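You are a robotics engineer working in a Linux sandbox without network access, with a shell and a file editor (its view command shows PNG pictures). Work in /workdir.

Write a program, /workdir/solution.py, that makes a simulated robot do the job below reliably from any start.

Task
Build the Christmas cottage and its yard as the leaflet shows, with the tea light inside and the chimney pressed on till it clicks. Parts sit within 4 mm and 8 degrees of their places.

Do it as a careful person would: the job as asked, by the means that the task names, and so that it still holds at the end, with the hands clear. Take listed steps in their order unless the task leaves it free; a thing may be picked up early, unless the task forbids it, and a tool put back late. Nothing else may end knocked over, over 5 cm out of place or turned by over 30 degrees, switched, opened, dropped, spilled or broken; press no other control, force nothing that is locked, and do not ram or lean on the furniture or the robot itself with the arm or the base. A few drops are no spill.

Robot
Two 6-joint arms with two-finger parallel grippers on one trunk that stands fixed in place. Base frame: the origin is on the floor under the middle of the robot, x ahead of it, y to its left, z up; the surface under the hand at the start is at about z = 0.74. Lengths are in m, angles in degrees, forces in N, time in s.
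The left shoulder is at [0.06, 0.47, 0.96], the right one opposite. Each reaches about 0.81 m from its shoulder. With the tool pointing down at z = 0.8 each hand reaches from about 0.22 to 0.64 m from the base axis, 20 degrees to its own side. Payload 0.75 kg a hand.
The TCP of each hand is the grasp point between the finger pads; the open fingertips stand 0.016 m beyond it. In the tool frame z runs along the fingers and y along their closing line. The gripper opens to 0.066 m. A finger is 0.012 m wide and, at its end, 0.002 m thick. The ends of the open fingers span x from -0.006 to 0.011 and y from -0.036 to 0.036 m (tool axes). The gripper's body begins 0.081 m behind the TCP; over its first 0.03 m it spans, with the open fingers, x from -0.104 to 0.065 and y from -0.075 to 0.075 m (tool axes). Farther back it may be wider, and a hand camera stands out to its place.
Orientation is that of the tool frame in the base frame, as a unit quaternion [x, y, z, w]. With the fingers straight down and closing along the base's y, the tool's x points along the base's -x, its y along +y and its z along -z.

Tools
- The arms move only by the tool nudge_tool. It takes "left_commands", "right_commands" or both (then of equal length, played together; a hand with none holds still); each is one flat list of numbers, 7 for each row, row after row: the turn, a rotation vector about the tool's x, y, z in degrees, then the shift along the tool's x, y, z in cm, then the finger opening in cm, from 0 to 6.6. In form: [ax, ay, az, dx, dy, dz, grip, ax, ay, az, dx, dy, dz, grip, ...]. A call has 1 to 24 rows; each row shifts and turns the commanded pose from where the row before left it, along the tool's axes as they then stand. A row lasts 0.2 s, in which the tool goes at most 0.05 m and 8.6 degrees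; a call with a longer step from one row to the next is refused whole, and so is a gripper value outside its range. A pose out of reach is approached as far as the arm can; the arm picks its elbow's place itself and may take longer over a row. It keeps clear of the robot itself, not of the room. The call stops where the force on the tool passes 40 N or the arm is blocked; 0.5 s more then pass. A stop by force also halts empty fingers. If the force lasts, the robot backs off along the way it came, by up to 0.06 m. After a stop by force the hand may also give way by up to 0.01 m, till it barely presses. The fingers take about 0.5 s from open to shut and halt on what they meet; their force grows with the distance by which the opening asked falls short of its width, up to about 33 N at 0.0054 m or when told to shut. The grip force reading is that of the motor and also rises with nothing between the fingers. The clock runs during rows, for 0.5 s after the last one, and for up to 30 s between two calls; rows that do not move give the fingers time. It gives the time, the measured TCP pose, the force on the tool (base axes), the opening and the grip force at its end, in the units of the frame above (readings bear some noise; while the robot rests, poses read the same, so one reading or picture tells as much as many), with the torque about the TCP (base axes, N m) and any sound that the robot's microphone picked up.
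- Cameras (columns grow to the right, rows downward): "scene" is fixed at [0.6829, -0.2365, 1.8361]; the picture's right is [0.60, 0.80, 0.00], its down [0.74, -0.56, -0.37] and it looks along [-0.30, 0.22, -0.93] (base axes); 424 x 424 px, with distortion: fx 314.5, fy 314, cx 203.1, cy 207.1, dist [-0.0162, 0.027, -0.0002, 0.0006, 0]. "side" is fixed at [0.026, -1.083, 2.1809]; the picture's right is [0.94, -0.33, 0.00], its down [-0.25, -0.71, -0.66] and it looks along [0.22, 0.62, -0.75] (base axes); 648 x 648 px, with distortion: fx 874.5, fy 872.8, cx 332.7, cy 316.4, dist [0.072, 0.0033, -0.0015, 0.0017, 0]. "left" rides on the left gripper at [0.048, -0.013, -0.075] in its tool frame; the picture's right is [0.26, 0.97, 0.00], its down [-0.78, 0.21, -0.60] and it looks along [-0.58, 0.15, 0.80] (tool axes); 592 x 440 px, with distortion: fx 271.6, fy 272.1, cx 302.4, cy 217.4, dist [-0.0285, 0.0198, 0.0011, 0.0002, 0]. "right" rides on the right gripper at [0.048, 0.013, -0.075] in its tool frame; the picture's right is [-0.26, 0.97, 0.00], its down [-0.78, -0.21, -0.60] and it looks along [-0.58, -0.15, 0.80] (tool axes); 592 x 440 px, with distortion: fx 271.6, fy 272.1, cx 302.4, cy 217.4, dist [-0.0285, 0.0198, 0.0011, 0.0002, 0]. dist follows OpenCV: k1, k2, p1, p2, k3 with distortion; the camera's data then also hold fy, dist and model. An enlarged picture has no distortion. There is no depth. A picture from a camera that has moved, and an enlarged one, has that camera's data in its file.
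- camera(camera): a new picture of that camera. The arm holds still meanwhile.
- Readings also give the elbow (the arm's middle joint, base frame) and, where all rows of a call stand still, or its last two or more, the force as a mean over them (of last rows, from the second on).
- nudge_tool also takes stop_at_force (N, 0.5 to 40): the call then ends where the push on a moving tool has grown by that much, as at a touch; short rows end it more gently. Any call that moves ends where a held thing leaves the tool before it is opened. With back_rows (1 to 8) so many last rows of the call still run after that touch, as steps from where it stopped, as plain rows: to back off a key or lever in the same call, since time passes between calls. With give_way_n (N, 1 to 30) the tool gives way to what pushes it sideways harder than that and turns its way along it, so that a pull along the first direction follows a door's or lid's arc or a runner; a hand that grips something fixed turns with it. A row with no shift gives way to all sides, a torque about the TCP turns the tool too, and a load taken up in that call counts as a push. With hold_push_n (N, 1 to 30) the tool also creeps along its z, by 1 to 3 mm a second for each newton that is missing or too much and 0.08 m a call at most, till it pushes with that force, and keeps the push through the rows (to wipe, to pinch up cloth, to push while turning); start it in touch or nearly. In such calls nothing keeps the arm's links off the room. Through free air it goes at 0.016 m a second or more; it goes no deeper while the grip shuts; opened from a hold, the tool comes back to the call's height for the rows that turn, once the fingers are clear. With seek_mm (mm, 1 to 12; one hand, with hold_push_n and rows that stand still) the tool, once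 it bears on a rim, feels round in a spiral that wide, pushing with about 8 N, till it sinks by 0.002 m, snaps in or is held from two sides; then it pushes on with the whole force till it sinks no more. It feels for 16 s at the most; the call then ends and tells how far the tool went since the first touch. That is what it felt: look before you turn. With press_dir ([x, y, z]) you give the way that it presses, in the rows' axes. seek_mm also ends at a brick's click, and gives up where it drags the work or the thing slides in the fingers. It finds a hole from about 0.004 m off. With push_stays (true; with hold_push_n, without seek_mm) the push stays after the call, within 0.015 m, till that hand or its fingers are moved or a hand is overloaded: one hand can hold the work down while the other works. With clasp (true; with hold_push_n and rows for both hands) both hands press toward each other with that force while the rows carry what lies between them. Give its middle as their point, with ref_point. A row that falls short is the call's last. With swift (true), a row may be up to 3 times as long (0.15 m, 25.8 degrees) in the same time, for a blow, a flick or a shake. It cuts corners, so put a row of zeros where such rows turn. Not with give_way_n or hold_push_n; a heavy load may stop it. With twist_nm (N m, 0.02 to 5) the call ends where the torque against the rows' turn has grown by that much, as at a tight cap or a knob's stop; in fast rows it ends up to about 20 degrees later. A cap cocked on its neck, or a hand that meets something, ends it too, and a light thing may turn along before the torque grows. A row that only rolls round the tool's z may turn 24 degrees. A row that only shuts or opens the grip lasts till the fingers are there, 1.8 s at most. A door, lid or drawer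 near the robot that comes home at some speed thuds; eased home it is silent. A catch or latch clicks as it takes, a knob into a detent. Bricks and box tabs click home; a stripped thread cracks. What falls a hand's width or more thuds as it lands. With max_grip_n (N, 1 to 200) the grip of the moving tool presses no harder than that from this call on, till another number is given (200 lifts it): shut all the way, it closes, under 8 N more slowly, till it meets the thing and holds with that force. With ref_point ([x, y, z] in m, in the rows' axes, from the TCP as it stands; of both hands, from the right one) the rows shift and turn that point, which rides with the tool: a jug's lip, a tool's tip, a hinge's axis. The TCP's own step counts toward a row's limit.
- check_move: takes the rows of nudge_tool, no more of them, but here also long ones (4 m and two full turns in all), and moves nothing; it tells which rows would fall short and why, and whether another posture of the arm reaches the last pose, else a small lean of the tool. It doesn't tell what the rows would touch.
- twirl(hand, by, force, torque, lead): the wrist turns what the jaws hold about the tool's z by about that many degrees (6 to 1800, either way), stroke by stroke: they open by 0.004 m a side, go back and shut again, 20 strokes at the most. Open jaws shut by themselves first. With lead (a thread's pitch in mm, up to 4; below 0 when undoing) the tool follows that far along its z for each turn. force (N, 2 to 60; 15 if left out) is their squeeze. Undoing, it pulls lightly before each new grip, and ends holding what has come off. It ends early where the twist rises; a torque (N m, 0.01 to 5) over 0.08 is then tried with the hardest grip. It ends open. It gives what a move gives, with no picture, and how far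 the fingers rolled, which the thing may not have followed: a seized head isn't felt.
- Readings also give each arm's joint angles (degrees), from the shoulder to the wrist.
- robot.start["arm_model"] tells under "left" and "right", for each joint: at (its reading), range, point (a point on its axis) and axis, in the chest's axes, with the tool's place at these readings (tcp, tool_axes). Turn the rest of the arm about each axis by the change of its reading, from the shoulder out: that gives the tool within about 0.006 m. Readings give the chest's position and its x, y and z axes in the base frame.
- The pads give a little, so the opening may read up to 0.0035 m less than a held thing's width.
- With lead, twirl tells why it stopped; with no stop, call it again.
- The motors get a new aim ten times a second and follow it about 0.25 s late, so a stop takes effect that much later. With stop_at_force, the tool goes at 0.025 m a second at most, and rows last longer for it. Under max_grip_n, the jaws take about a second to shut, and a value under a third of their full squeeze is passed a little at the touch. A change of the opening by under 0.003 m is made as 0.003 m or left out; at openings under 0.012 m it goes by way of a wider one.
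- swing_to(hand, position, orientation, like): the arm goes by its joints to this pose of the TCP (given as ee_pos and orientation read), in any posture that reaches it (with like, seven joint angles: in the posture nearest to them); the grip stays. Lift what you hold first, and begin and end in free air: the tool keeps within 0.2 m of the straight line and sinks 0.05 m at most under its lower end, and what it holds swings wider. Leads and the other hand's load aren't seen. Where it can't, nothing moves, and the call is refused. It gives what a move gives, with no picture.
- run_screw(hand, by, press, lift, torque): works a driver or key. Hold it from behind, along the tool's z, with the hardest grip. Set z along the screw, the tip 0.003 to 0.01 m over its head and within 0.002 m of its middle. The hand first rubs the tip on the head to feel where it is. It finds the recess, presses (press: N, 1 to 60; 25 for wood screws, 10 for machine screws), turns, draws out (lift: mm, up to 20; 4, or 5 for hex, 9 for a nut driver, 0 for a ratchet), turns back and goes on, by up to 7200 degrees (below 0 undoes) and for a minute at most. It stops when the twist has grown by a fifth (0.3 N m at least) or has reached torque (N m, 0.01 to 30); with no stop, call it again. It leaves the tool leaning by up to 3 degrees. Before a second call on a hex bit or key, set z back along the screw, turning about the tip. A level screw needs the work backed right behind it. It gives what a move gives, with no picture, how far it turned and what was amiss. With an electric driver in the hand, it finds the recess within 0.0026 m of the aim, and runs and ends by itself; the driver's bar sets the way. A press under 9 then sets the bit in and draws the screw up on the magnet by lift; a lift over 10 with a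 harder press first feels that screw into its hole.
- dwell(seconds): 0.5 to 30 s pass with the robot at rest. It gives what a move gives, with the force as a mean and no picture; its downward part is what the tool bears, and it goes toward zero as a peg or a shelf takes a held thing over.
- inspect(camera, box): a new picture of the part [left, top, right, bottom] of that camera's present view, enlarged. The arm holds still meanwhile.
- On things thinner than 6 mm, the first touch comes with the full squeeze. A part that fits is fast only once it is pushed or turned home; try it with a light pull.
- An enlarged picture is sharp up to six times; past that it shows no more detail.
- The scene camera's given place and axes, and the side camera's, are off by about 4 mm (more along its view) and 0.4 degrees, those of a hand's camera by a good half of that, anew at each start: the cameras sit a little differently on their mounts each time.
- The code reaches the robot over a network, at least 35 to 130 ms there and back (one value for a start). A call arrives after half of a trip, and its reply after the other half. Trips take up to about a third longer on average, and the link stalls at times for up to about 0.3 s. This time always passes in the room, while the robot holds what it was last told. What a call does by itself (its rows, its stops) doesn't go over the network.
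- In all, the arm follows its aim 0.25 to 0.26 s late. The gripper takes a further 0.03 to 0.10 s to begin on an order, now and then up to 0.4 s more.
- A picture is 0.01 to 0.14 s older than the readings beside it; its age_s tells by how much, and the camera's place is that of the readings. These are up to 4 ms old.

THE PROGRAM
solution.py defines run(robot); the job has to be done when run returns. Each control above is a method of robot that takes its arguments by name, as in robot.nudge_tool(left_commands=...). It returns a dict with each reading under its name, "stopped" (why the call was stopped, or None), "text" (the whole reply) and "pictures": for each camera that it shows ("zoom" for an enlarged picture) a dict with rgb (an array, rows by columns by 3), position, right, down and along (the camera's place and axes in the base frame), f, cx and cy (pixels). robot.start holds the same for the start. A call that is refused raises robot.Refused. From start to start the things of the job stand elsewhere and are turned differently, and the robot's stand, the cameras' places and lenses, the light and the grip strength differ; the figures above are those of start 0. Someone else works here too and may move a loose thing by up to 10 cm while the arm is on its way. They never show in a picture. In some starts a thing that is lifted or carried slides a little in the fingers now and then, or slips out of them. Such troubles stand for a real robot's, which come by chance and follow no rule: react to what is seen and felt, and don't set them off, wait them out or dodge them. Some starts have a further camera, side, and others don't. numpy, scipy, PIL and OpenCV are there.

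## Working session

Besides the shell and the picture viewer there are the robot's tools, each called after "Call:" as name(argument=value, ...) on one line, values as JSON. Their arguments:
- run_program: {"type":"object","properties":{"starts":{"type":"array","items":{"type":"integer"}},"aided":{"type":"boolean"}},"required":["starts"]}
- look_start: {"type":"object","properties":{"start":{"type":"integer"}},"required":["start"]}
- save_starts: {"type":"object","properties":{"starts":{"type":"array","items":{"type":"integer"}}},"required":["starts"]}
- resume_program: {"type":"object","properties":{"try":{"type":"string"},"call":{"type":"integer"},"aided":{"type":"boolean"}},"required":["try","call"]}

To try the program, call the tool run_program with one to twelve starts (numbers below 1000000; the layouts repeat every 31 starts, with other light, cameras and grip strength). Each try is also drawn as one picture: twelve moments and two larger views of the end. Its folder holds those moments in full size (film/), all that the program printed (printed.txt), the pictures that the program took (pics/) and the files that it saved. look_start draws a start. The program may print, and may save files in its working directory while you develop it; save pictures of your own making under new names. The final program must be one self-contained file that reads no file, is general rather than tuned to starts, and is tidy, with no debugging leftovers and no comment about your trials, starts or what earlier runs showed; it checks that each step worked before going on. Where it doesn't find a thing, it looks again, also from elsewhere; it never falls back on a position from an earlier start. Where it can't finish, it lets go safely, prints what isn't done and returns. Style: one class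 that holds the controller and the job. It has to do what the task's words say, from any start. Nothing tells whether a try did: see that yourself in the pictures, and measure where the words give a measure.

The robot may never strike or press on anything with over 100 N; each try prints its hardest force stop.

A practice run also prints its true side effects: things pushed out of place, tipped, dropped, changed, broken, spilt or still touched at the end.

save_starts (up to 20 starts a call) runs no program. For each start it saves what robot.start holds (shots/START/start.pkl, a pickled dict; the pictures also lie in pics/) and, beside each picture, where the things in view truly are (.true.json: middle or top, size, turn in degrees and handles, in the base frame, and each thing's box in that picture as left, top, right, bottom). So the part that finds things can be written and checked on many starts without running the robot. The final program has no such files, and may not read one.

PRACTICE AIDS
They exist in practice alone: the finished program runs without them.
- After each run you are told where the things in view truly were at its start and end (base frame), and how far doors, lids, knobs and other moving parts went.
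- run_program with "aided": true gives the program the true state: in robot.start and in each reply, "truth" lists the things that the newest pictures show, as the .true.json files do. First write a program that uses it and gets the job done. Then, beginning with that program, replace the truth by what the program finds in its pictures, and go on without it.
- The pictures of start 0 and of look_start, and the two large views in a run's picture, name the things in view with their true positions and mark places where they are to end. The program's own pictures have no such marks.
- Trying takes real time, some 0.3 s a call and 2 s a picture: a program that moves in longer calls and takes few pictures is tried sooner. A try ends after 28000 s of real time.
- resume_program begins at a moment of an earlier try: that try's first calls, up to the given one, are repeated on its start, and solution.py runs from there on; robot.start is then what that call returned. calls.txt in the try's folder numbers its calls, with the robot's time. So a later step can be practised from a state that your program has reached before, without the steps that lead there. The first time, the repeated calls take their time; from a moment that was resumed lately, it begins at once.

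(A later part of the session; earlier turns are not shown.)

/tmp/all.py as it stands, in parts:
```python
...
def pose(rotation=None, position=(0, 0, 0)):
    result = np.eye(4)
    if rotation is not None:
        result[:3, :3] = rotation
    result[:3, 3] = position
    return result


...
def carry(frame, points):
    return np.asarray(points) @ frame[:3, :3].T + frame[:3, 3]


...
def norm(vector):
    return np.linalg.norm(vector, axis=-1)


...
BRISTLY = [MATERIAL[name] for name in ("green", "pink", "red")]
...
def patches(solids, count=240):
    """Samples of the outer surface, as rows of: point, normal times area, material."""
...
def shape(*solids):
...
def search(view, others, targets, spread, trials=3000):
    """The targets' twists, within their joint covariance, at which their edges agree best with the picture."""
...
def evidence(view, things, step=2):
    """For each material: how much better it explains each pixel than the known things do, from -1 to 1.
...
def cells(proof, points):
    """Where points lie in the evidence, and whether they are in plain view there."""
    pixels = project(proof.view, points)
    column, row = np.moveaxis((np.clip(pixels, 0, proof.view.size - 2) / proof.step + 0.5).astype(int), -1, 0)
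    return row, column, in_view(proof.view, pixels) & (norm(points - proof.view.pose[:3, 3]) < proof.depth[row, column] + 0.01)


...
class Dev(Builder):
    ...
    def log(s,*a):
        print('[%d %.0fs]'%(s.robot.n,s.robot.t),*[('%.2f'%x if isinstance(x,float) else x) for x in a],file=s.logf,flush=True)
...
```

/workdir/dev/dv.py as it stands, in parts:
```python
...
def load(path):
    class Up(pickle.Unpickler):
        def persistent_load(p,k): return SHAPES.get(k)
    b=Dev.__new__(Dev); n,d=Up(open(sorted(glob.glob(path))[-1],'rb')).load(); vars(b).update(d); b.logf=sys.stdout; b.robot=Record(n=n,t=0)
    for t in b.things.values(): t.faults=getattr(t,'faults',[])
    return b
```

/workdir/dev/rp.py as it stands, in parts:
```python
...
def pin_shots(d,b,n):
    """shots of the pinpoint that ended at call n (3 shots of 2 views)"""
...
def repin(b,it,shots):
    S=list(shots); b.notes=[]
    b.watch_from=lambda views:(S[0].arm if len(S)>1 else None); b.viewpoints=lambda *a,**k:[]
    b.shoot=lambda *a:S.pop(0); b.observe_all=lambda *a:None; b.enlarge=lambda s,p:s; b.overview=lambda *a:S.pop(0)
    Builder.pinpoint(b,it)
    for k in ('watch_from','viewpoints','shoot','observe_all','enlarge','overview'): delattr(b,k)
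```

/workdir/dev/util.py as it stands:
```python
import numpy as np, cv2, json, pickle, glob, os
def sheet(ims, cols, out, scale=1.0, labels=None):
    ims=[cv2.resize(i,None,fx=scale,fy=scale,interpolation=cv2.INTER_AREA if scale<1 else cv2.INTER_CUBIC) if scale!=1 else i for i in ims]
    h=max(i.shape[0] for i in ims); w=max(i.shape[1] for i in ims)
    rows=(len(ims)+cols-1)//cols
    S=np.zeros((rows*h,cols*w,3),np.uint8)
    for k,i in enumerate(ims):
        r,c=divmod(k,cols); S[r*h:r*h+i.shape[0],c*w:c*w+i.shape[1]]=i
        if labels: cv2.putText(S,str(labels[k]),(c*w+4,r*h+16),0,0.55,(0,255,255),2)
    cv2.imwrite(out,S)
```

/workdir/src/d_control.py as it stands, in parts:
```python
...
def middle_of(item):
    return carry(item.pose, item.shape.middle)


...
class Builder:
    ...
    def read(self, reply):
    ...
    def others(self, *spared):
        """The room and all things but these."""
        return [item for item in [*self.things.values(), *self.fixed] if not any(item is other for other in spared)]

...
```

```bash
cd /workdir && cat dev/rp.py dev/t48.py dev/t46.py dev/dv.py | cut -c1-220; dev/lr 32 50 20 140 200 | grep -v "see#" | head -30
```

```text
# rebuilds the survey's shots from a run's pictures
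from dv import *
def pic(f):
    j=json.load(open(f[:-4]+'.json')); j['rgb']=cv2.imread(f)[...,::-1].copy(); return j
def survey_shots(d):
    b=load(d+'/cp_survey_*'); b.keep=False; b.logf=open('/dev/null','w'); k=sum(l.split()[3] in('camera','inspect') for l in open(d+'/calls.txt').readlines()[2:b.robot.n]); F=sorted(glob.glob(d+'/pics/0??_*.png')); F=[f 
    def hands(fs):
        for f in fs:
            h=f.split('_')[-1][:-4]; b.arms[h].joints=joints_for(h,view_of(pic(f)).pose@inverse(b.arms[h].lens))
        b.moment+=1; b.refresh()
    def shot(fs):
        cam=fs[0].split('_')[-1][:-4]; V=[view_of(pic(f)) for f in fs]
        return b.aimed(Record(camera=cam,arm=b.arms.get(cam),views=V,given=V[0].pose,moment=b.moment))
    hands([d+'/pics/000_left.png',d+'/pics/000_right.png']); first=shot(F[:3]); S=[]
    for i in range(3,len(F),5):
        hands(F[i+3:i+5]); S.append([shot(F[i:i+3]),shot(F[i+3:i+4]),shot(F[i+4:i+5])])
    b.moment+=1
    return b,S[-2]+[first]+S[-1]
def pin_shots(d,b,n):
    """shots of the pinpoint that ended at call n (3 shots of 2 views)"""
    k=sum(l.split()[3] in('camera','inspect') for l in open(d+'/calls.txt').readlines()[2:n]); F=sorted(glob.glob(d+'/pics/*.png'),key=lambda f:int(f.split('/')[-1].split('_')[0])); F=[f for f in F if int(f.split('/')[-1
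    S=[]
    for a,z in zip(F[::2],F[1::2]):
        cam=a.split('_')[-1][:-4]; V=[view_of(pic(f)) for f in (a,z)]; b.moment+=1
        if cam in b.arms: b.note_joints(b.arms[cam],V[0].pose@inverse(b.arms[cam].lens)); b.refresh()
        h=b.aimed(Record(camera=cam,arm=b.arms.get(cam),views=V[:1],given=V[0].pose,moment=b.moment))
        if h.arm: b.observe_all([h])
        h.views=V; S.append(b.aimed(h))
    b.moment+=1
    return S
def repin(b,it,shots):
    S=list(shots); b.notes=[]
    b.watch_from=lambda views:(S[0].arm if len(S)>1 else None); b.viewpoints=lambda *a,**k:[]
    b.shoot=lambda *a:S.pop(0); b.observe_all=lambda *a:None; b.enlarge=lambda s,p:s; b.overview=lambda *a:S.pop(0)
    Builder.pinpoint(b,it)
    for k in ('watch_from','viewpoints','shoot','observe_all','enlarge','overview'): delattr(b,k)
from rp import *
import re
for s in sys.argv[2:]:
    d='/workdir/runs/%s_start%s'%(sys.argv[1],s); b=load(d+'/cp_survey_*'); b.keep=False; b.logf=open('/dev/null','w'); log=open(d+'/log.txt').read(); log=log[:re.search(r'\] (drag|ASIDE)',log).start()]; out=[]
    for m in re.finditer(r'\[(\d+) \d+s\] PIN#\d+ (.*) True \[(.*?)\] tilt \d+ (\S+)',log):
        it=b.things[m[2]]; T=np.array(m[3].split(),float)/1e3
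        if norm(middle_of(it)-T)>.02: it.pose=pose(None,T-it.shape.middle)
        repin(b,it,pin_shots(d,b,int(m[1]))); out.append('%s %s>%s%s'%(m[2][:4],m[4][:9],b.notes[0][:9],'' if it.sure and norm(middle_of(it)-T)<.004 else ' !!%s %.0f'%(it.sure,norm(middle_of(it)-T)*1e3)))
    print(s,*out,flush=True)
from rp import *
import re
for s in sys.argv[2:]:
    d='/workdir/runs/%s_start%s'%(sys.argv[1],s); b,shots=survey_shots(d); old={n:middle_of(b.things[n]) for n in LOOSE}; log=open(d+'/log.txt').read()
    for n in LOOSE: b.things[n].pose=NOWHERE
    b.fixed=b.fixed[:5]; b.measure_leaflet(shots); out=[]; t=time.process_time()
    for n in LOOSE:
        b.spot(b.things[n],shots); m=re.search(r'PIN#\d+ %s True \[(.*?)\]'%n,log); new=middle_of(b.things[n])
        if m: T=np.array(m[1].split(),float)/1e3; out.append('%s %.0f>%.0f'%(n[:4],norm(old[n]-T)*1e3,norm(new-T)*1e3))
        else: out.append('%s %s'%(n[:4],(new*1e3).round()))
    print(s,*out,'%.0fs'%(time.process_time()-t),flush=True)
import sys,glob,pickle,json,time; sys.path.insert(0,'/workdir/dev')
from util import sheet
_s=''.join(open(f).read() for f in sorted(glob.glob('/workdir/src/*.py')))+'\n'+open('/workdir/dev/devkit.py').read()
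open('/tmp/all.py','w').write(_s); exec(compile(_s,'/tmp/all.py','exec'))
def load(path):
    class Up(pickle.Unpickler):
        def persistent_load(p,k): return SHAPES.get(k)
    b=Dev.__new__(Dev); n,d=Up(open(sorted(glob.glob(path))[-1],'rb')).load(); vars(b).update(d); b.logf=sys.stdout; b.robot=Record(n=n,t=0)
    for t in b.things.values(): t.faults=getattr(t,'faults',[])
    return b
[27 63s] PIN#19 green tree True [ 707.6  -252.76  755.43] tilt 102 0.71/2.79/0.70 0.21/1.00/0.30 0.17/0.79/0.25 0.26/0.74/0.39 0.17/0.44/0.31 0.35/2.79/0.61
[33 77s]   doubt
[36 77s] PIN#22 pink tree True [ 708.1  -307.05  756.72] tilt 101 0.35/1000.00/0.73
[44 88s] PIN#25 red tree False [ 717.21 -303.04  752.64] tilt 99 0.40/0.84/0.81 0.23/0.31/0.39 0.18/0.27/0.40 0.35/0.84/0.67
[52 103s]   doubt
[62 124s] PIN#31 red tree False [ 698.43 -306.55  774.24] tilt 48 0.48/1.83/0.79 0.26/1.00/0.49 0.17/0.64/0.43 0.17/0.57/0.32 0.22/0.55/0.23 0.35/1.83/0.28
[75 154s]   doubt
[78 154s] PIN#37 red tree False [443.72 422.27 770.82] tilt 97 0.35/1000.00/0.17
[93 179s] PIN#43 red tree False [ 303.87 -298.04  783.59] tilt 28 0.35/1000.00/0.27
[103 199s]   doubt
[110 208s] PIN#49 red tree False [443.   416.03 780.36] tilt 117 0.35/1000.00/0.32
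[135 253s] PIN#58 red tree False [ 327.34 -370.22  776.5 ] tilt 0 0.35/1000.00/0.28
```

```bash
cd /workdir && cat src/d_control.py
```

```text
# ---------------------------------------------------------------- the controller and the job

SAG = np.array([[0, 1.45, 0.45, 0, 0.1, 0], [0, 2, 1, 0, 0, 0]]) * DEG                  # at half a metre's reach, and per metre
PLAY = np.array([[0.16, 1.25, 0.4, 0.04, 0.15, 0.12], [0, 1.5, 0.3, 0, 0, 0]]) * DEG  # half the dead band, likewise
BREAKAWAY = np.array([0.15, 0.1, 0.3, 0.3, 0.4, 0.3]) * DEG                           # the step that takes up all the play
SCATTER = np.array([0.05, 0.17, 0.3, 0.1, 0.18, 0.1]) * DEG                           # of the lag, from move to move
STIFFNESS = np.array([43, 265, 227, 10, 37, 10])                                      # N m per radian
OFFSETS, STAND, LOCAL, MOUNT = (slice(start, start + 6) for start in range(0, 24, 6))
LOCAL_SPREAD = spread_of(1.0, 0.22)
ARM_SPREAD = linalg.block_diag(np.diag((np.array([1, 1.5, 1.5, 1.5, 2.5, 2.5]) * DEG) ** 2),
                               spread_of(4, 0.4), LOCAL_SPREAD, spread_of(2.5, 0.25))
SEATED = spread_of((0.6, 0.6, 0.3), (0.7, 0.7, 1.5))
ROUGHLY = spread_of((12, 12, 0.4), (0.05, 0.05, 4))
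WIDE, FULL_SQUEEZE = 0.066, 200
TABLE_TOP = 0.74
FINEST = 0.28 * MM                                            # the size of a pixel past which enlarging is of no use
PADS = np.array([3, 0, 8]) * MM                               # the middle of the pads, in the tool frame
TABLE_GRID = np.stack(np.meshgrid(np.arange(0.1, 1.0, 0.005), np.arange(-0.9, 0.9, 0.005), [TABLE_TOP]), -1)[:, :, 0]
OUTLOOKS = [(0.45, 0.28, 0.42, 55, 12), (0.38, 0.16, 0.32, 70, 40), (0.57, 0.2, 0.34, 58, 30),  # x, y, distance, angles
            (0.38, 0.45, 0.33, 70, 0), (0.62, 0.42, 0.35, 58, 0)]
BENCH = fixture(box("hand", (-300, 165), (-620, 620), (790, 836), False))             # on which the arms stand
NOWHERE = flat(0, 0, -5000)
HANDOVER_COST, STOPOVER_COST = 5, 5
FLAT_FOOTED = ("tea light", "chimney", "roof")
PANELS = ("gable", "window wall", "door wall")
TRIES = 5
ATTITUDES = Rotation.from_quat(np.random.default_rng(0).normal(size=(3000, 4))).as_matrix()


def grip_pose(point, depth, spin, tilt):
    """The tool's pose with a point that far from its fingertips. A positive tilt lowers the hand's camera."""
    rotation = turn(Z * spin * DEG) @ turn(-Y * tilt * DEG) @ DOWN
    return pose(rotation, point - rotation @ [PADS[0], 0, 0.017 - depth])


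def eye_pose(arm, target, distance, elevation, azimuth):
    """The tool's pose from which its camera sees a target past the fingers."""
    sight = turn(Z * azimuth * DEG) @ turn(Y * elevation * DEG) @ X
    rotation = turn(Z * (azimuth - 15 * SIDE[arm.hand]) * DEG) @ turn(Y * (elevation - 68) * DEG) @ DOWN
    return pose(rotation, target - sight * distance - rotation @ arm.lens[:3, 3])


def part(kind, entry, holds, turns, spins=(0, 180), play=8, gentle=None, ends=()):
    """How a kind of part is handled, from millimetres and degrees.

    entry: how far over its seat it begins to go in; holds: where it may be taken, each as x, z, its width there,
    the distance from the fingertips and a cost; turns: in how many ways round it fits; spins: from which
    sides it can be taken; play: the room that is left to each open finger; gentle: by their numbers, the squeeze
    for holds that are frail, or on a cone that would be squeezed out; ends: holds from its top to its foot, for
    when it lies, each as z, its length there and the distance from the fingertips.
    """
    tilts = [sign * tilt for tilt in (10, 20, 30, 45, 60, 75, 90, 105, 120, 135) for sign in (1, -1)] + [0]
    ways = [(grip_pose(np.array([x, 0, z]) * MM, depth * MM, spin, tilt), width, cost + ((tilt - 15) / 35) ** 2, rank)
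            for rank, (x, z, width, depth, cost) in enumerate(holds) for spin in ((0,) if turns > 4 else spins) for tilt in tilts]
    ways += [(pose(turn(X * side * DEG), Z * z * MM) @ grip_pose(Z * abs(tilt) / 14 * MM, depth * MM, spin, tilt), width, 5, len(holds))
             for z, width, depth in ends for spin in (0, 180)
             for side, tilt in ([(90, 0)] if turns > 4 else product((90, -90), (0, 20, -20, 40, -40)))]
    grips = [Record(pose=tool, width=width * MM, opening=min((width + 2 * play) * MM, WIDE), cost=cost, rank=rank,
                    squeeze=(gentle or {}).get(rank, FULL_SQUEEZE))
             for tool, width, cost, rank in ways if gap(fingers(tool, (width + 4) * MM), [thing(kind, np.eye(4))], MM) > 0]
    return Record(kind=kind, entry=entry * MM, grips=sorted(grips, key=lambda grip: grip.cost), turns=turns, round=turns > 4)


def altered(record, **changes):
    return Record(**{**vars(record), **changes})


PARTS = {handling.kind: handling for handling in (
    part("post", 15, [(0, 58, 18, 13, 0), (0, 25, 18, 3, 1)], 1, spins=(0, 90, 180, 270)),
    part("gable", 70, [(0, 88, 4, 13, 0), (-20, 68, 4, 9, 1), (20, 68, 4, 9, 1)], 2),
    part("window wall", 70, [(0, 60, 4, 13, 0), (-30, 62, 4, 9, 1), (30, 62, 4, 9, 1)], 2),
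    part("door wall", 70, [(0, 63, 4, 13, 0), (-30, 62, 4, 9, 1), (30, 62, 4, 9, 1)], 2),
    part("roof", 12, [(0, 55, 14, 6, 0), (-35, 55, 14, 6, 1), (35, 55, 14, 6, 1)], 2),
    part("fence", 12, [(0, 23, 6, 13, 0), (-28, 25, 9, 9, 1), (28, 25, 9, 9, 1)], 2, ends=[(18, 32, 2)]),
    part("tea light", 5, [(0, 13.5, 38, 5, 0), (0, 9, 38, 9, 1)], 24, play=7, gentle={0: 12, 1: 12}),
    part("chimney", 12, [(0, 28.5, 21, 7, 0), (0, 13, 17, 5, 1), (0, 6, 17, 5, 1)], 24, ends=[(15.5, 31, 4)]),
    part("green tree", 12, [(0, 20, 41, 7, 0), (0, 64, 25, 9, 0), (0, 88, 15, 8, 1.5), (0, 4, 22, 6, 2)], 24,
         play=9, gentle={1: 10, 2: 10}),
    part("red tree", 12, [(0, 20, 37, 7, 0), (0, 52, 25, 9, 0), (0, 71, 15, 8, 1.5), (0, 4, 22, 6, 2)], 24,
         play=9, gentle={1: 8, 2: 8}),
    part("pink tree", 12, [(0, 20, 33, 7, 0), (0, 40, 25, 9, 0), (0, 58, 14, 6, 5), (0, 4, 22, 6, 2)], 24,
         play=9, gentle={1: 5, 2: 5}),
    part("snowman", 12, [(0, 39, 23, 10, 0), (0, 15, 32, 8, 1), (0, 52, 22, 8, 1)], 24),
    part("lamp", 12, [(0, 76, 19, 11, 0), (0, 7, 15, 5, 1), (0, 38, 5.4, 9, 1)], 24))}
BOARDS = ("base", "board", "rack")
STOCK = {
    "rack": [*[(f"post {index + 1}", "post", (x, -110)) for index, x in enumerate((98, 32, -34, -100))],
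             ("gable 1", "gable", (-85, 10)), ("gable 2", "gable", (-85, 85)),
             ("door wall", "door wall", (-65, -50)), ("window wall", "window wall", (65, -50))],
    "board": [("snowman", "snowman", BOARD_HOLES["snowman"]), ("lamp", "lamp", BOARD_HOLES["lamp"]),
              ("fence 1", "fence", (75, -50)), ("fence 2", "fence", (75, -105))],
}
LOOSE = ("roof", "green tree", "pink tree", "red tree", "tea light", "chimney")
LEAFLET = [                                                   # picture by picture: each part, on what it goes, and where
    [(f"post {index + 1}", "base", flat(x, y, 0, 90 * index)) for index, (x, y) in enumerate(SOCKETS)],
    [("tea light", "base", flat(0, 35))],
    [("gable 1", "base", flat(53, 35, 0, 90)), ("gable 2", "base", flat(-53, 35, 0, 90))],
    [("window wall", "base", flat(0, 72))],
    [("door wall", "base", flat(0, -2))],
    [("roof", "base", flat(0, 35, 62))],
    [("chimney", "roof", flat(0, 0, 60.5))],
    [(name, "base", flat(*YARD_HOLES[name])) for name in ("green tree", "pink tree", "red tree")],
    [(name, "base", flat(*YARD_HOLES[name])) for name in ("snowman", "lamp")],
    [("fence 1", "base", flat(-58, -86)), ("fence 2", "base", flat(58, -86))],
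]
STEPS = sum(LEAFLET, [])


def stances(kind):
    """The ways in which a thing may rest: rotations, and for each how deep it sits in a hole."""
    if kind in BOARDS + ("roof",):
        ways = [(yaw, tilt, 0, 0) for yaw in range(0, 360, 10) for tilt in ((0, 12) if kind == "roof" else (0,))]
    else:
        spins, sink = ((0,) if PARTS[kind].round else (0, 90, 180, 270)), -SHAPES[kind].skin[:, 2].min()
        ways = [(yaw, tilt, spin, 0) for yaw in range(0, 360, 20) for tilt in (45, 90, 104, 135) for spin in spins]
        ways += [(yaw, tilt, 0, depth) for yaw in range(0, 360, 360 if PARTS[kind].round else 15)
                 for tilt, depth in ((0, 0), (0, sink), (180, 0))]
    ways = np.array(ways, float)
    return Rotation.from_euler("ZXZ", ways[:, :3], degrees=True).as_matrix(), ways[:, 3]


def ways_round(frame, turns):
    """The poses that a part with that much symmetry can't be told from; a round one's first has its y axis level."""
    start = np.arctan2(frame[2, 1], frame[2, 0]) / DEG if turns > 4 else 0
    return [frame @ flat(0, 0, 0, start + 360 * index / turns) for index in range(turns)]


def difference(kind, first, second):
    """The twist from one pose of a thing to another, apart from what its symmetry hides."""
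    if kind in PARTS and PARTS[kind].round:
        return np.r_[second[:3, 3] - first[:3, 3], turn_of(tip_over(first[:3, 2], second[:3, 2]))]
    return min((twist_between(frame, second) for frame in ways_round(first, PARTS[kind].turns if kind in PARTS else 1)), key=norm)


def backed(tool, distance):
    return shifted(tool, -distance * tool[:3, 2])


def skin_of(item):
    return carry(item.pose, item.shape.skin)


def middle_of(item):
    return carry(item.pose, item.shape.middle)


class Trouble(Exception):
    """A step did not work."""


class Builder:
    """Keeps one joint estimate of the arms' errors and of all things' poses, and builds the kit by it."""

    def __init__(self, robot):
        self.robot, self.spread, self.things, self.fixed, self.arms = robot, np.zeros((0, 0)), {}, [], {}
        self.moment, self.clicked = 0, False
        for hand in SIDE:
            self.arms[hand] = Record(hand=hand, slot=self.allot(ARM_SPREAD), error=np.zeros(24), joints=None, grip=WIDE, load=None)
        self.scene = Record(slot=self.allot(spread_of(6, 0.4)), error=np.zeros(6))
        self.read(robot.start)
        for hand, arm in self.arms.items():
            self.restart(arm)
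            arm.lens = inverse(tool_at(hand, arm.joints)) @ view_of(robot.start["pictures"][hand]).pose

    # ------------------------------------------------------------ the estimate

    def allot(self, spread):
        start = len(self.spread)
        self.spread = linalg.block_diag(self.spread, spread)
        return slice(start, len(self.spread))

    def add(self, name, kind, frame, spread, parent=None):
        item = self.things[name] = thing(kind, frame, name)
        item.slot, item.holder, item.sure, item.done, item.faults = self.allot(spread), None, parent is not None, False, []
        self.put(item, frame, spread, parent)
        return item

    def rebind(self, item, slopes, spread):
        """From now on the item's error is these slopes times the other errors, plus one of its own."""
        rows = slopes @ self.spread
        self.spread[item.slot], self.spread[:, item.slot] = rows, rows.T
        self.spread[item.slot, item.slot] = rows @ slopes.T + spread

    def put(self, item, frame, spread, parent=None):
        """Notes that the item stands there, as far as its parent stands where it is thought to."""
        self.rebind(item, self.slopes(parent, frame[:3, 3]), spread)
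        item.pose, item.parent = frame, parent

    def loosen(self, item, spread):
        """Allows for a move of the item, and with it of all that stands on it."""
        slopes = np.zeros((len(self.spread), 6))
        for other in self.things.values():
            carrier = other
            while carrier and carrier is not item:
                carrier = carrier.parent
            if carrier:
                slopes[other.slot] = lever(other.pose[:3, 3] - item.pose[:3, 3])
        self.spread += slopes @ spread @ slopes.T

    def slopes(self, body, point):
        """How the errors move a thing, an arm's tool or nothing, as a twist at that point."""
        result = np.zeros((6, len(self.spread)))
        if body is None:
            return result
        if hasattr(body, "hand"):
            _, points, axes = chain(body.hand, body.joints + body.error[OFFSETS])
            result[:, body.slot.start:body.slot.start + 18] = np.c_[
                np.c_[np.cross(axes, point - points), axes].T, lever(point - points[0]), lever(point - body.tool[:3, 3])]
            return result
        result = self.slopes(body.holder, point)
        if body.slot:
            result[:, body.slot] = lever(point - body.pose[:3, 3]) @ both(body.holder.tool[:3, :3] if body.holder else np.eye(3))
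        return result

    def camera_slopes(self, shot, point):
        result = self.slopes(shot.arm, point)
        reach = lever(point - shot.views[0].pose[:3, 3])
        if shot.arm:
            result[:, shot.arm.slot.stop - 6:shot.arm.slot.stop] = reach @ both(shot.arm.tool[:3, :3])
        else:
            result[:, self.scene.slot] = reach
        return result

    def correct(self, slopes, expected, change, left):
        """Takes in a measurement: it changed something that had covariance `expected`, and `left` remains."""
        gain = self.spread @ slopes.T @ np.linalg.inv(expected)
        self.spread -= gain @ (expected - left) @ gain.T
        self.spread = (self.spread + self.spread.T) / 2
        change = gain @ change
        for body in [*self.arms.values(), self.scene]:
            body.error = body.error + change[body.slot]
        for item in self.things.values():
            if item.holder:
                item.hold = twisted(item.hold, difference(item.kind, item.hold, twisted(item.hold, change[item.slot])))
            else:
                item.pose = twisted(item.pose, change[item.slot])
        self.refresh()

    def stand(self, arm):
        foot = pose(None, shoulder(arm.hand))
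        return twisted(foot, arm.error[STAND]) @ inverse(foot)

    def true_tool(self, arm, joints):
        return twisted(self.stand(arm) @ tool_at(arm.hand, joints + arm.error[OFFSETS]), arm.error[LOCAL])

    def joints_to(self, arm, tool):
        """What the joints read when the tool truly is there, or None where it can't be."""
        joints = joints_for(arm.hand, inverse(self.stand(arm)) @ twisted(tool, -arm.error[LOCAL]))
        return None if joints is None else joints - arm.error[OFFSETS]

    def refresh(self):
        for arm in self.arms.values():
            arm.tool = self.true_tool(arm, arm.joints)
            if arm.load:
                arm.load.pose = arm.tool @ arm.load.hold

    def note_joints(self, arm, reading):
        """Takes in a pose reading. What was known of the arm's local error fades as it moves on."""
        joints = joints_for(arm.hand, reading)
        if arm.joints is not None:
            keep = np.exp(-norm(joints - arm.joints) / 0.8)
            local = slice(arm.slot.start + LOCAL.start, arm.slot.start + LOCAL.stop)
            arm.error[LOCAL] *= keep
            self.spread[local] *= keep
            self.spread[:, local] *= keep
            self.spread[local, local] += (1 - keep ** 2) * LOCAL_SPREAD
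        arm.joints = joints

    def read(self, reply):
        for hand, arm in self.arms.items():
            self.note_joints(arm, pose(Rotation.from_quat(reply[hand + "_orientation"]).as_matrix(), reply[hand + "_ee_pos"]))
            arm.opening = reply[hand + "_opening"]
        self.moment += 1
        self.clicked |= any(sound in reply["text"] for sound in ("snap", "click"))
        self.refresh()
        return reply

    # ------------------------------------------------------------ looking

    def shoot(self, camera, box=None):
        reply = self.robot.inspect(camera=camera, box=box) if box else self.robot.camera(camera=camera)
        view = view_of(reply["pictures"]["zoom" if box else camera])
        shot = Record(camera=camera, arm=self.arms.get(camera), views=[view], given=view.pose, moment=self.moment)
        if shot.arm:
            self.note_joints(shot.arm, view.pose @ inverse(shot.arm.lens))
            self.refresh()
        return self.aimed(shot)

    def aimed(self, shot):
        """Gives the shot's views the camera's pose and the hands' poses as they are now thought to have been."""
        for view in shot.views:
            if not shot.arm:
                view.pose = twisted(shot.given, self.scene.error)
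            if shot.moment == self.moment:
                view.hands = [piece for arm in self.arms.values() for piece in (
                    fingers(arm.tool, arm.opening) if arm is shot.arm else arm_things(arm.hand, arm.tool, arm.opening))]
                if shot.arm:
                    view.pose = shot.arm.tool @ twisted(shot.arm.lens, shot.arm.error[MOUNT])
        return shot

    def enlarge(self, shot, points):
        """Adds an enlarged picture of those points to the shot."""
        view = shot.views[0]
        pixels = np.clip(project(view, points), 0, view.size - 1)
        finest = FINEST * view.focal[0] / norm(points.mean(0) - view.pose[:3, 3])
        size = view.size * np.clip(((np.ptp(pixels, axis=0) + 24) / view.size).max(), np.clip(finest, 1 / 6, 1), 1)
        corner = np.clip((pixels.min(0) + pixels.max(0) - size) / 2, 0, view.size - size)
        shot.views += self.shoot(shot.camera, [int(edge) for edge in (*corner, *(corner + size))]).views
        return self.aimed(shot)

    def others(self, *spared):
        """The room and all things but these."""
        return [item for item in [*self.things.values(), *self.fixed] if not any(item is other for other in spared)]

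    def fit(self, shot, targets, others=None):
        """Finds the edges of some things in the shot, near where they are expected."""
        others, views = others or self.others(*targets), self.aimed(shot).views
        slopes = np.vstack([self.slopes(item, item.pose[:3, 3]) - self.camera_slopes(shot, item.pose[:3, 3])
                            for item in targets])
        expected = slopes @ self.spread @ slopes.T + np.kron(np.eye(len(targets)), spread_of(0.15, 0.1))
        start = search(views[0], others, targets, expected)
        start = align(views[:1], others, targets, expected, start, (7, 4)).change
        result = align(views, others, targets, expected, start, (5, 2.5) if len(views) > 1 else (2.5,))
        return altered(result, slopes=slopes, expected=expected, share=(result.found + 4) / (result.seen + 4),
                       overall=(result.found.sum() + 15) / (result.seen.sum() + 20))

    def observe(self, shot, targets, others=None):
        """Corrects the estimate by the things that show where expected; gives the share of their edges that is found."""
        result, spread = self.fit(shot, targets, others), self.spread.copy()
        if self.fixed and result.overall < 0.75:
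            self.doubt()
            wider = self.fit(shot, targets, others)
            result, self.spread = (wider, self.spread) if wider.overall > max(result.overall + 0.1, 0.8) else (result, spread)
        shares, whole = {}, result.seen.sum()
        while True:
            shares.update({item.name: share for item, share, seen in zip(targets, result.share, result.seen) if seen >= 12})
            amiss = result.share < 0.48
            if not amiss.any() and result.found.sum() >= max(15, 0.35 * whole):
                self.correct(result.slopes, result.expected, result.change, result.spread)
                self.aimed(shot)
                return shares
            targets = [item for item, bad, seen in zip(targets, amiss, result.seen) if amiss.any() and seen and not bad]
            if not targets:
                return dict.fromkeys(shares, 0)
            result = self.fit(shot, targets, others)

    def observe_all(self, shots, targets=None):
        """Observes some things, or all whose poses are known, in each shot; gives each one's best share."""
        found = [self.observe(shot, targets or [item for item in self.things.values() if item.sure]) for shot in shots]
        return {name: max(shares.get(name, 0) for shares in found) for name in set().union(*found)}

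    def calibrate(self, arm):
        """Finds how the hand's camera sits, from the open fingertips in its picture."""
        shot = self.shoot(arm.hand)
        shot.moment, shot.views[0].hands = None, []
        tips = [thing(kind, arm.tool @ pose(None, side * Y * arm.opening / 2))
                for kind, side in (("fingertip", 1), ("other fingertip", -1))]
        for tip in tips:
            tip.holder, tip.slot = arm, None
        self.observe(shot, tips, [thing("backdrop", arm.tool)])

    # ------------------------------------------------------------ moving

    def send(self, arm, aims, rest=0, **options):
        """Plays one row for each of these joint aims, then some that stand still."""
        rows = []
        for joints in aims:
            step = inverse(arm.command) @ tool_at(arm.hand, joints)
            rows.append(np.round(np.r_[turn_of(step[:3, :3]) / DEG, step[:3, 3] * 100], 2))
            arm.command, arm.aim = arm.command @ pose(turn(rows[-1][:3] * DEG), rows[-1][3:] / 100), joints
        rows = [[*map(float, row), round(arm.grip * 100, 2)] for row in rows + [np.zeros(6)] * rest]
        for start in range(0, len(rows), 24):
            reply = self.read(self.robot.nudge_tool(**{arm.hand + "_commands": sum(rows[start:start + 24], [])}, **options))
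            if reply["stopped"]:
                self.restart(arm)
                break
        for other in self.arms.values():
            if other.load and other.opening < 1 * MM:
                item = self.unload(other, spread_of(20, 20))
                item.faults.append(item.grip.rank)
                item.sure, item.pose = False, pose(item.pose[:3, :3], [*item.pose[:2, 3], TABLE_TOP])
                raise Trouble(f"the {item.name} slipped out of the fingers")
        return reply

    def unload(self, arm, spread, parent=None):
        item = arm.load
        item.holder = arm.load = None
        self.put(item, item.pose, spread, parent)
        return item

    def restart(self, arm):
        """At the start and after a stop, the robot's command is about where the tool is."""
        arm.aim, arm.command = arm.joints, tool_at(arm.hand, arm.joints)
        arm.bias, arm.doubt, arm.synced = np.zeros(6), np.full(6, DEG ** 2), False

    def swing(self, arm, goal):
        """Takes the arm through free air to a pose, after which the robot's command is exactly known."""
        joints = joints_for(arm.hand, goal)
        self.read(self.robot.swing_to(hand=arm.hand, position=goal[:3, 3].tolist(), like=np.insert(joints / DEG, 2, 0).tolist(),
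                                      orientation=Rotation.from_matrix(goal[:3, :3]).as_quat().tolist()))
        arm.aim, arm.command, arm.bias, arm.synced = joints, goal, np.zeros(6), True

    def follow(self, arm, path, pace=0.035, rest=1, free=True, **options):
        """Takes the joints' readings along a path, making up for their sag and play; in free air it learns the rest."""
        aims, aim, last, first = [], arm.aim, arm.joints, arm.joints
        for joints in path:
            reach = [1, norm((chain(arm.hand, joints)[1][4] - shoulder(arm.hand))[:2]) - 0.5]
            way = np.clip((joints - last) / BREAKAWAY, -1, 1)
            goal = joints - arm.bias - reach @ SAG + way * (reach @ PLAY)
            step = twist_between(tool_at(arm.hand, aim), tool_at(arm.hand, goal))
            count = int(max(norm(step[:3]) / pace, norm(step[3:]) / (7 * DEG), norm(goal - aim) / (12 * DEG))) + 1
            aims += [aim + (goal - aim) * (index + 1) / count for index in range(count)]
            aim, last = goal, joints
        reply = self.send(arm, aims, rest, **options)
        if free and not reply["stopped"]:
            arm.doubt += (0.2 * SCATTER) ** 2 + 4 * SCATTER ** 2 * min(norm(last - first), 1)
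            gain = arm.doubt / (arm.doubt + SCATTER ** 2 + ((1 - np.abs(way)) * (reach @ PLAY)) ** 2)
            arm.bias, arm.doubt = arm.bias + gain * (arm.joints - last), arm.doubt * (1 - gain)
        return reply

    def line(self, arm, start, goal, pace=0.03):
        """The joints' readings along a straight line of the tool."""
        step = twist_between(start, goal)
        count = int(max(norm(step[:3]) / pace, norm(step[3:]) / (6.5 * DEG))) + 1
        path = [self.joints_to(arm, between(start, goal, (index + 1) / count)) for index in range(count)]
        if any(joints is None for joints in path):
            raise Trouble("a place is out of reach")
        return path

    def move(self, arm, goal, pace=0.03, **options):
        return self.follow(arm, self.line(arm, arm.tool, goal, pace), pace * 1.15, **options)

    def press(self, arm, start, force, shift):
        """Bears down with about that force more than at the aim `start` with a shift, and with none sideways."""
        tool, points, axes = chain(arm.hand, arm.joints)
        start = start + np.linalg.solve(np.c_[np.cross(axes, tool[:3, 3] - points), axes].T, np.r_[shift, 0 * Z])
        goal = start - force * np.cross(axes, carry(tool, PADS) - points)[:, 2] / STIFFNESS
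        count = int(norm(twist_between(arm.command, tool_at(arm.hand, goal))[:3]) / 0.005) + 1
        return self.send(arm, [arm.aim + (goal - arm.aim) * (index + 1) / count for index in range(count)], 1)

    def set_grip(self, arm, opening, **options):
        arm.grip = float(np.clip(opening, 0, WIDE))
        return self.send(arm, [], 3, **options)
```

```bash
cd /workdir && dev/show /tmp/a.png 1 260 runs/032_start50/see/pin022.jpg runs/032_start50/see/pin058.jpg runs/032_start50/pics/000_scene.png && grep -n "COLOURS" -A14 src/b_shapes.py | head -30
```

```text
3:COLOURS = {
4-    "hand": (56, 56, 56), "table": (110, 122, 110), "board": (148, 132, 112), "snow": (198, 198, 198),
5-    "floor": (189, 167, 134), "stone": (153, 148, 142), "hole": (33, 33, 33), "brass": (174, 150, 108),
6-    "walnut": (87, 68, 59), "pane": (165, 136, 82), "door": (98, 46, 40), "slate": (91, 102, 94),
7-    "pine": (150, 128, 98), "wax": (200, 198, 188), "flame": (190, 162, 100), "brick": (152, 87, 74),
8-    "iron": (65, 63, 63), "tip": (52, 52, 52), "green": (62, 78, 64), "pink": (139, 98, 96), "red": (102, 54, 52),
9-    "board side": (84, 73, 63), "snow side": (122, 122, 121),
10-}
11:MATERIAL = {name: index for index, name in enumerate(COLOURS)}
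12:PALETTE = np.array(list(COLOURS.values()), float)
13-BRISTLY = [MATERIAL[name] for name in ("green", "pink", "red")]
14-ALIKE = [(MATERIAL["snow"], MATERIAL["wax"]), (MATERIAL["board"], MATERIAL["pine"])]  # told apart only by light and shade
15-GROUNDS = [MATERIAL[name] for name in ("table", "board", "snow")]
16-WHITES = [MATERIAL[name] for name in ("snow", "wax")]
17-SHADED = [MATERIAL[name] for name in ("board side", "snow side")]
18-
19-
20-def solid(material, corners, traced=True):
21-    """A convex body: its bounding planes, its triangles, and points along its edges."""
22-    corners = np.asarray(corners, float) * MM
23-    hull = ConvexHull(corners)
24-    _, first, face = np.unique(np.round(hull.equations, 6) + 0.0, axis=0, return_index=True, return_inverse=True)
25-    planes, marks = hull.equations[first], []
26-    for index, triangle in enumerate(hull.simplices):
```

View /tmp/a.png

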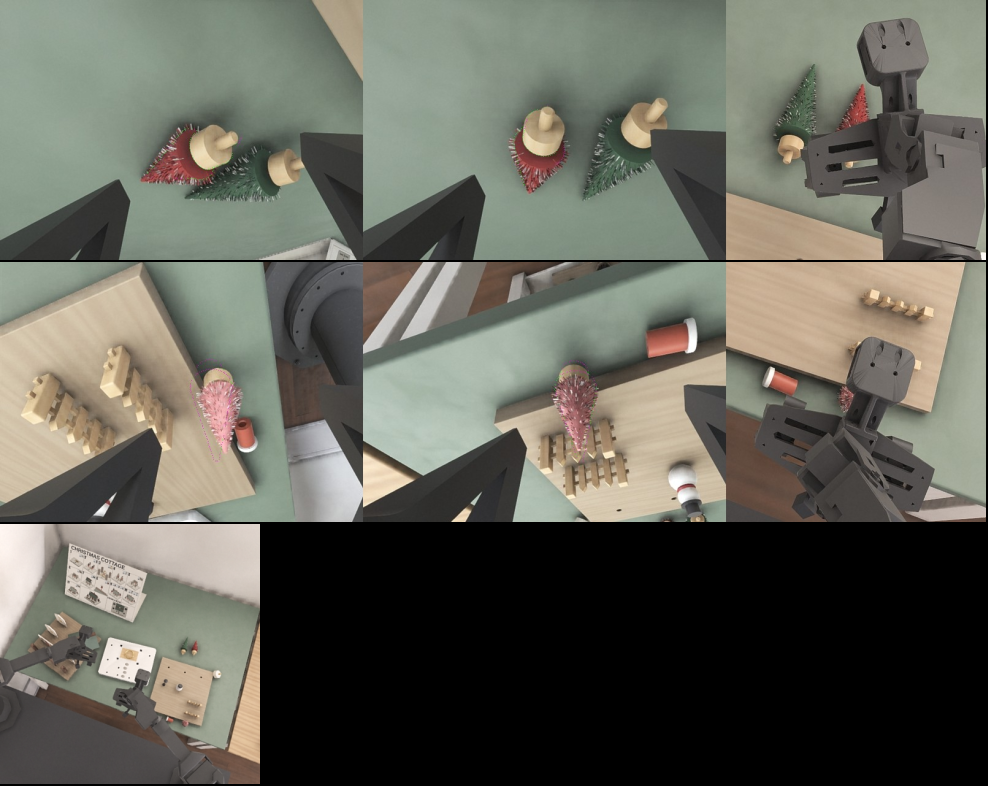

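```bash
cd /workdir && cat > dev/t60.py <<'E'
import glob,re
for f in sorted(glob.glob('/workdir/runs/0[23]*_start*/log.txt')):
    if int(f.split('runs/')[1][:3])<27: continue
    for l in open(f):
        m=re.search(r'\[(\d+) \d+s\] PIN#(\d+) (.*) True \[(.*?)\] tilt (\d+) (.*)',l)
        if not m: continue
        o=[tuple(map(float,x.split('/'))) for x in m[6].split() if x.count('/')==2]
        if not o: continue
        me=[(a*b/o[0][1]+c) for a,b,c in o]
        k=max(range(len(o)),key=lambda i:me[i])
        if k==len(o)-1 and o[k][0]==.35 or o[k][0]<.42: print(f.split('/')[3],m[1],m[2],m[3],'tilt',m[5],'FALL' if k==len(o)-1 else '',o[0],o[k])
E
python dev/t60.py | head -70
```

```text
027_start10 63 31 chimney tilt 85  (0.4, 0.67, 0.94) (0.4, 0.67, 0.94)
027_start15 65 31 chimney tilt 85 FALL (0.2, 0.32, 0.88) (0.35, 0.32, 0.83)
027_start3 63 31 chimney tilt 85 FALL (0.12, 0.16, 0.45) (0.35, 0.16, 0.83)
028_start15 65 31 chimney tilt 85 FALL (0.35, 1000.0, 0.92) (0.35, 1000.0, 0.92)
028_start32 62 28 tea light tilt 2 FALL (0.35, 1000.0, 0.85) (0.35, 1000.0, 0.85)
028_start32 102 43 chimney tilt 180  (0.39, 0.61, 0.93) (0.39, 0.61, 0.93)
028_start33 54 28 tea light tilt 1 FALL (0.35, 1000.0, 0.88) (0.35, 1000.0, 0.88)
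028_start36 64 31 chimney tilt 86 FALL (0.1, 0.17, 0.9) (0.35, 0.17, 0.89)
028_start40 65 31 chimney tilt 87 FALL (0.11, 0.13, 0.94) (0.35, 0.13, 0.82)
028_start43 63 31 chimney tilt 85 FALL (0.35, 1000.0, 0.86) (0.35, 1000.0, 0.86)
029_start31 346 92 gable 1 tilt 90  (0.15, 0.95, 0.94) (0.15, 0.95, 0.94)
029_start31 583 160 door wall tilt 0  (0.15, 0.71, 0.94) (0.15, 0.71, 0.94)
029_start31 1092 316 lamp tilt 89  (0.32, 0.72, 0.95) (0.32, 0.72, 0.95)
029_start34 77 37 chimney tilt 86 FALL (0.35, 1000.0, 0.93) (0.35, 1000.0, 0.93)
029_start34 478 140 door wall tilt 0  (0.41, 3.08, 0.88) (0.41, 3.08, 0.88)
029_start41 65 31 chimney tilt 85 FALL (0.22, 0.27, 0.4) (0.35, 0.27, 0.94)
029_start41 805 187 window wall tilt 167  (0.25, 0.97, 0.84) (0.25, 0.97, 0.84)
029_start43 63 31 chimney tilt 85 FALL (0.35, 1000.0, 0.89) (0.35, 1000.0, 0.89)
029_start43 775 168 gable 2 tilt 90 FALL (0.17, 0.78, 0.22) (0.35, 0.78, 0.95)
029_start46 56 28 tea light tilt 1  (0.41, 1.46, 0.86) (0.41, 1.46, 0.86)
029_start46 65 31 chimney tilt 85  (0.33, 0.59, 0.91) (0.33, 0.59, 0.91)
029_start7 510 140 roof tilt 1  (0.35, 13.21, 0.68) (0.35, 13.21, 0.68)
030_start19 1257 398 pink tree tilt 0 FALL (0.35, 1000.0, 0.78) (0.35, 1000.0, 0.78)
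030_start19 1279 402 pink tree tilt 0 FALL (0.35, 1000.0, 0.78) (0.35, 1000.0, 0.78)
030_start19 1506 467 red tree tilt 0  (0.39, 0.78, 0.77) (0.39, 0.78, 0.77)
030_start21 70 31 chimney tilt 85 FALL (0.35, 1000.0, 0.93) (0.35, 1000.0, 0.93)
030_start22 56 28 tea light tilt 1 FALL (0.3, 0.82, 0.31) (0.35, 0.82, 0.89)
032_start16 485 139 roof tilt 0 FALL (0.19, 7.37, 0.72) (0.35, 7.37, 0.72)
032_start47 1027 237 roof tilt 0 FALL (0.2, 7.64, 0.75) (0.35, 7.64, 0.75)
032_start50 36 22 pink tree tilt 101 FALL (0.35, 1000.0, 0.73) (0.35, 1000.0, 0.73)
```

```bash
cd /workdir && cat > dev/t61.py <<'E'
from rp import *
import re
for s in sys.argv[2:]:
    d='/workdir/runs/%s_start%s'%(sys.argv[1],s); b=load(d+'/cp_survey_*'); b.keep=False; b.logf=open('/dev/null','w'); log=open(d+'/log.txt').read(); log=log[:re.search(r'\] (drag|ASIDE)',log).start()]; out=[]
    for m in re.finditer(r'\[(\d+) \d+s\] PIN#\d+ (.* tree) True \[(.*?)\] tilt \d+ (\S+)',log):
        it=b.things[m[2]]; T=np.array(m[3].split(),float)/1e3
        if norm(middle_of(it)-T)>.02: it.pose=pose(None,T-it.shape.middle)
        try: S=pin_shots(d,b,int(m[1]))
        except Exception as e: continue
        repin(b,it,S)
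        crown=it.shape.patches[np.isin(it.shape.patches[:,6],BRISTLY)]; G=[]
        for h in S:
            p=evidence(h.views[-1],b.others(it)); r,c,pl=cells(p,carry(it.pose,crown[:,:3])); G.append(p.gain[r[pl],c[pl]][:,BRISTLY].astype(float))
        out.append('%s %s'%(m[2][:4],np.vstack(G).mean(0)))
    print(s,*out,flush=True)
E
export OMP_NUM_THREADS=1 OPENBLAS_NUM_THREADS=1; cd dev; (python t61.py 032 7 16 19 20 21 47 50 54 > /tmp/o1 2>&1 &) ; python t61.py 030 17 18 22 23 2>&1 | tail; sleep 45; cat /tmp/o1; dev/lr 32 47 110 330 150 2>/dev/null | head -1
```

```text
17 gree [ 0.63 -0.91 -0.94] pink [-0.98  0.71 -0.01] red  [-1.   -0.14  0.68]
18 gree [ 0.5  -0.84 -0.89] pink [-1.    0.69 -0.27] red  [-0.99 -0.05  0.51]
22 gree [ 0.62 -0.9  -0.94] pink [-0.98  0.67 -0.12] red  [-1.   -0.22  0.54]
23 gree [ 0.52 -0.82 -0.88] pink [-1.    0.71 -0.24] red  [-0.99 -0.25  0.49]
7 gree [ 0.36 -0.98 -0.99] pink [-1.    0.68 -0.06] red  [-1.   -0.14  0.56]
16 gree [ 0.43 -0.96 -0.97] pink [-0.98  0.78 -0.07] red  [-1.   -0.1   0.63]
19 gree [ 0.41 -0.88 -0.95] pink [-0.99  0.78 -0.2 ] red  [-1.   -0.16  0.49]
20 gree [ 0.44 -0.98 -0.98] pink [-1.    0.64 -0.11] red  [-0.99 -0.26  0.65]
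21 gree [ 0.35 -0.9  -0.94] pink [-0.96  0.55 -0.16] red  [-0.94 -0.43  0.41]
47 gree [ 0.43 -0.96 -0.97] pink [-0.99  0.73 -0.13] red  [-0.99 -0.23  0.65]
50 gree [ 0.24 -0.84 -0.93] pink [-0.99 -0.55 -0.09]
54 gree [ 0.54 -0.88 -0.93] pink [-1.    0.63 -0.14] red  [-0.98 -0.24  0.42]
```

```bash
cd /workdir && dev/lr 32 47 100 175 150 | head -70; dev/sm 32 | cut -c200-600
```

```text
[100 203s] touch [ 0.57  1.11 14.21  0.09 -0.01 -0.08]
[101 204s] press [-0.42 -0.03  9.49 -0.06  0.31 -0.01] 4
[102 206s] lower -2.00 [ 0.22 -0.35  0.29 -0.13  0.06  0.22]
[104 206s]   see#39 r sur 0.9 base:291/305(0.2) rack:14/16(0.1) post1:31/31(0.3) 
[104 206s]   see#40 l sur 1.7 base:191/192(0.2) rack:12/12(0.2) post1:52/54(0.6) 
[104 206s] lowered [ 0.11  0.2  -0.19  0.85  0.08  0.22]
[110 210s]   see#41 r sur 1.9 base:612/679(0.2) rack:50/57(0.1) post1:176/183(0.8) 
[110 210s]   see#42 l sur 2.1 base:391/392(0.4) rack:67/68(0.7) post1:156/174(0.8) 
[110 210s] RESULT post 1 [-0.16  0.38  0.13  0.79  0.53  2.65]
[110 210s] ===== post 2 359s real
[110 210s] PLAN post 2 0.2s start left 20/r0 0.06 end left 20/r0 0.09  = 0.2
[115 224s]   see#43 l sur 2.6 rack:218/218(4.3) post2:155/203(4.1) 
[119 229s] closed post 2 17.20 18.00 [-0.75  0.    1.22 -0.   -0.07 -0.  ]
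[121 232s] PLAN post 2 0.0s start left 19/r0 0.00 end left 19/r0 0.06  = 0.1
[129 260s]   see#44 r sur 1.3 base:212/222(0.4) boar:68/68(0.2) rack:17/18(0.3) post2:35/35(2.2) 
[129 260s]   see#45 l sur 1.8 base:155/167(1.6) post2:83/86(1.4) !snowman:0.39
[134 262s]   see#46 r sur 2.2 base:602/665(0.5) boar:67/67(0.1) rack:45/51(0.7) post2:146/147(0.9) 
[134 262s]   see#47 l sur 1.1 base:340/378(0.1) post2:195/207(0.2) !snowman:0.39
[136 265s] hover [ 1.47 -0.77 18.75 -0.16 -0.26  0.17]
[137 266s] touch [ 0.76 -0.13 13.28 -0.07 -0.09 -0.07]
[138 267s] press [ 0.54  1.53  8.83  0.34 -0.07 -0.23] 4
[139 268s] lower -2.00 [ 1.65 -1.78  5.85 -0.44 -0.12  0.35]
[141 268s]   see#48 r sur 1.0 base:191/203(0.5) boar:67/67(0.2) post2:26/27(0.1) 
[141 268s]   see#49 l sur 1.6 base:136/157(0.5) post2:74/79(0.9) !snowman:0.37
[141 268s] lowered [ 0.62 -1.22  5.93  0.26  0.29  0.57]
[142 270s] lower -3.50 [ 1.42 -2.22  5.28 -0.71  0.2   0.6 ]
[144 270s]   see#50 r sur 0.8 base:194/203(0.2) boar:67/67(0.1) post2:26/26(0.4) 
[144 270s]   see#51 l sur 1.5 base:137/156(0.2) post2:74/82(0.8) !snowman:0.40
[144 270s] lowered [ 0.72 -1.05  5.41  0.44  0.67  0.77]
[145 273s] lower -5.00 [ 1.15 -2.05  5.   -0.6   0.28  0.76]
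[147 273s]   see#52 r sur 0.4 base:194/203(0.1) boar:67/67(0.0) post2:27/27(0.3) 
[147 273s]   see#53 l sur 1.2 base:136/156(0.2) post2:76/83(0.9) !snowman:0.42
[147 273s] lowered [ 0.54 -0.79  5.17  0.34  0.48  0.92]
[150 275s]   see#54 r sur 2.3 base:206/216(1.3) boar:67/67(0.2) rack:16/17(0.1) post2:34/34(1.2) 
[150 275s]   see#55 l sur 1.2 base:175/175(0.4) post2:89/93(0.4) !snowman:0.43
[153 280s] hover [ 0.46 -1.22 18.33 -0.15 -0.11  0.15]
[154 281s] touch [ 0.87 -1.1  15.2  -0.14 -0.13  0.17]
[155 282s] press [ 0.81 -0.16 13.33  0.04 -0.24 -0.2 ] 4
[156 284s] press [ 0.9   0.29 12.38  0.19 -0.54 -0.13] 10
[159 286s]   see#56 r sur 1.7 base:203/213(1.1) boar:68/68(0.1) rack:17/18(0.1) post2:34/34(0.3) 
[159 286s]   see#57 l sur 0.8 base:171/173(0.2) post2:86/91(0.5) !snowman:0.24
[162 290s] hover [-0.05  0.13 18.27 -0.02  0.03 -0.31]
[163 291s] touch [-0.28  0.71 14.81  0.07  0.13 -0.14]
[164 292s] press [ 0.49  0.48 11.8  -0.   -0.39  0.1 ] 4
[165 293s] press [ 0.5   0.75 11.27  0.08 -0.32  0.08] 10
[166 295s] lower -2.00 [ 1.16 -4.19  9.84 -0.87 -0.31  0.72]
[168 295s]   see#58 r sur 0.9 base:188/198(0.2) boar:67/67(0.1) post2:26/28(0.8) 
[168 295s]   see#59 l sur 1.3 base:139/157(0.7) post2:71/86(0.7) !snowman:0.27
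[168 295s] lowered [ 0.53 -3.09  9.61  0.09 -0.17  1.  ]
[169 297s] lower -3.50 [ 1.29 -4.34  9.27 -1.14  0.18  1.23]
[171 297s]   see#60 r sur 0.9 base:189/198(0.1) boar:67/67(0.1) post2:26/28(0.8) 
[171 297s]   see#61 l sur 1.4 base:143/158(0.4) post2:72/87(0.6) !snowman:0.35
[171 297s] lowered [ 0.72 -2.99  9.46 -0.1   0.34  1.36]
[172 299s] lower -5.00 [ 1.96 -3.92  9.08 -1.08  0.29  1.37]
[174 299s]   see#62 r sur 0.7 base:188/199(0.1) boar:67/67(0.1) post2:27/28(0.6) 
[174 299s]   see#63 l sur 1.6 base:140/157(0.2) post2:72/87(0.7) !snowman:0.42
[174 299s] lowered [ 0.91 -2.77  9.04 -0.19  0.84  1.52]
pinktree:2 redtree:1 snowman:1 lamp:1 fence1:1H fence2:1 review:0
 fence2:1 review:0
 pinktree:2 redtree:2HH snowman:1 lamp:1 fence1:1 fence2:1 review:0 roof:0 review:0
fence2:1 review:0
gers] snowman:1 lamp:1 fence1:1 fence2:1 review:0
 pinktree:1H redtree:1 snowman:1 lamp:1 fence1:1HH @1327[X sits badly in fingers] fence2:1 review:0
 pinktree:1H redtree:0 @923[X can't be found*6; X ?; X can't be found*2; EXC RuntimeError: call cap]
tree:1H pinktree:2 redtree:3HH snowman:1 lamp:1 fence1:1H fence2:2 review:0
```

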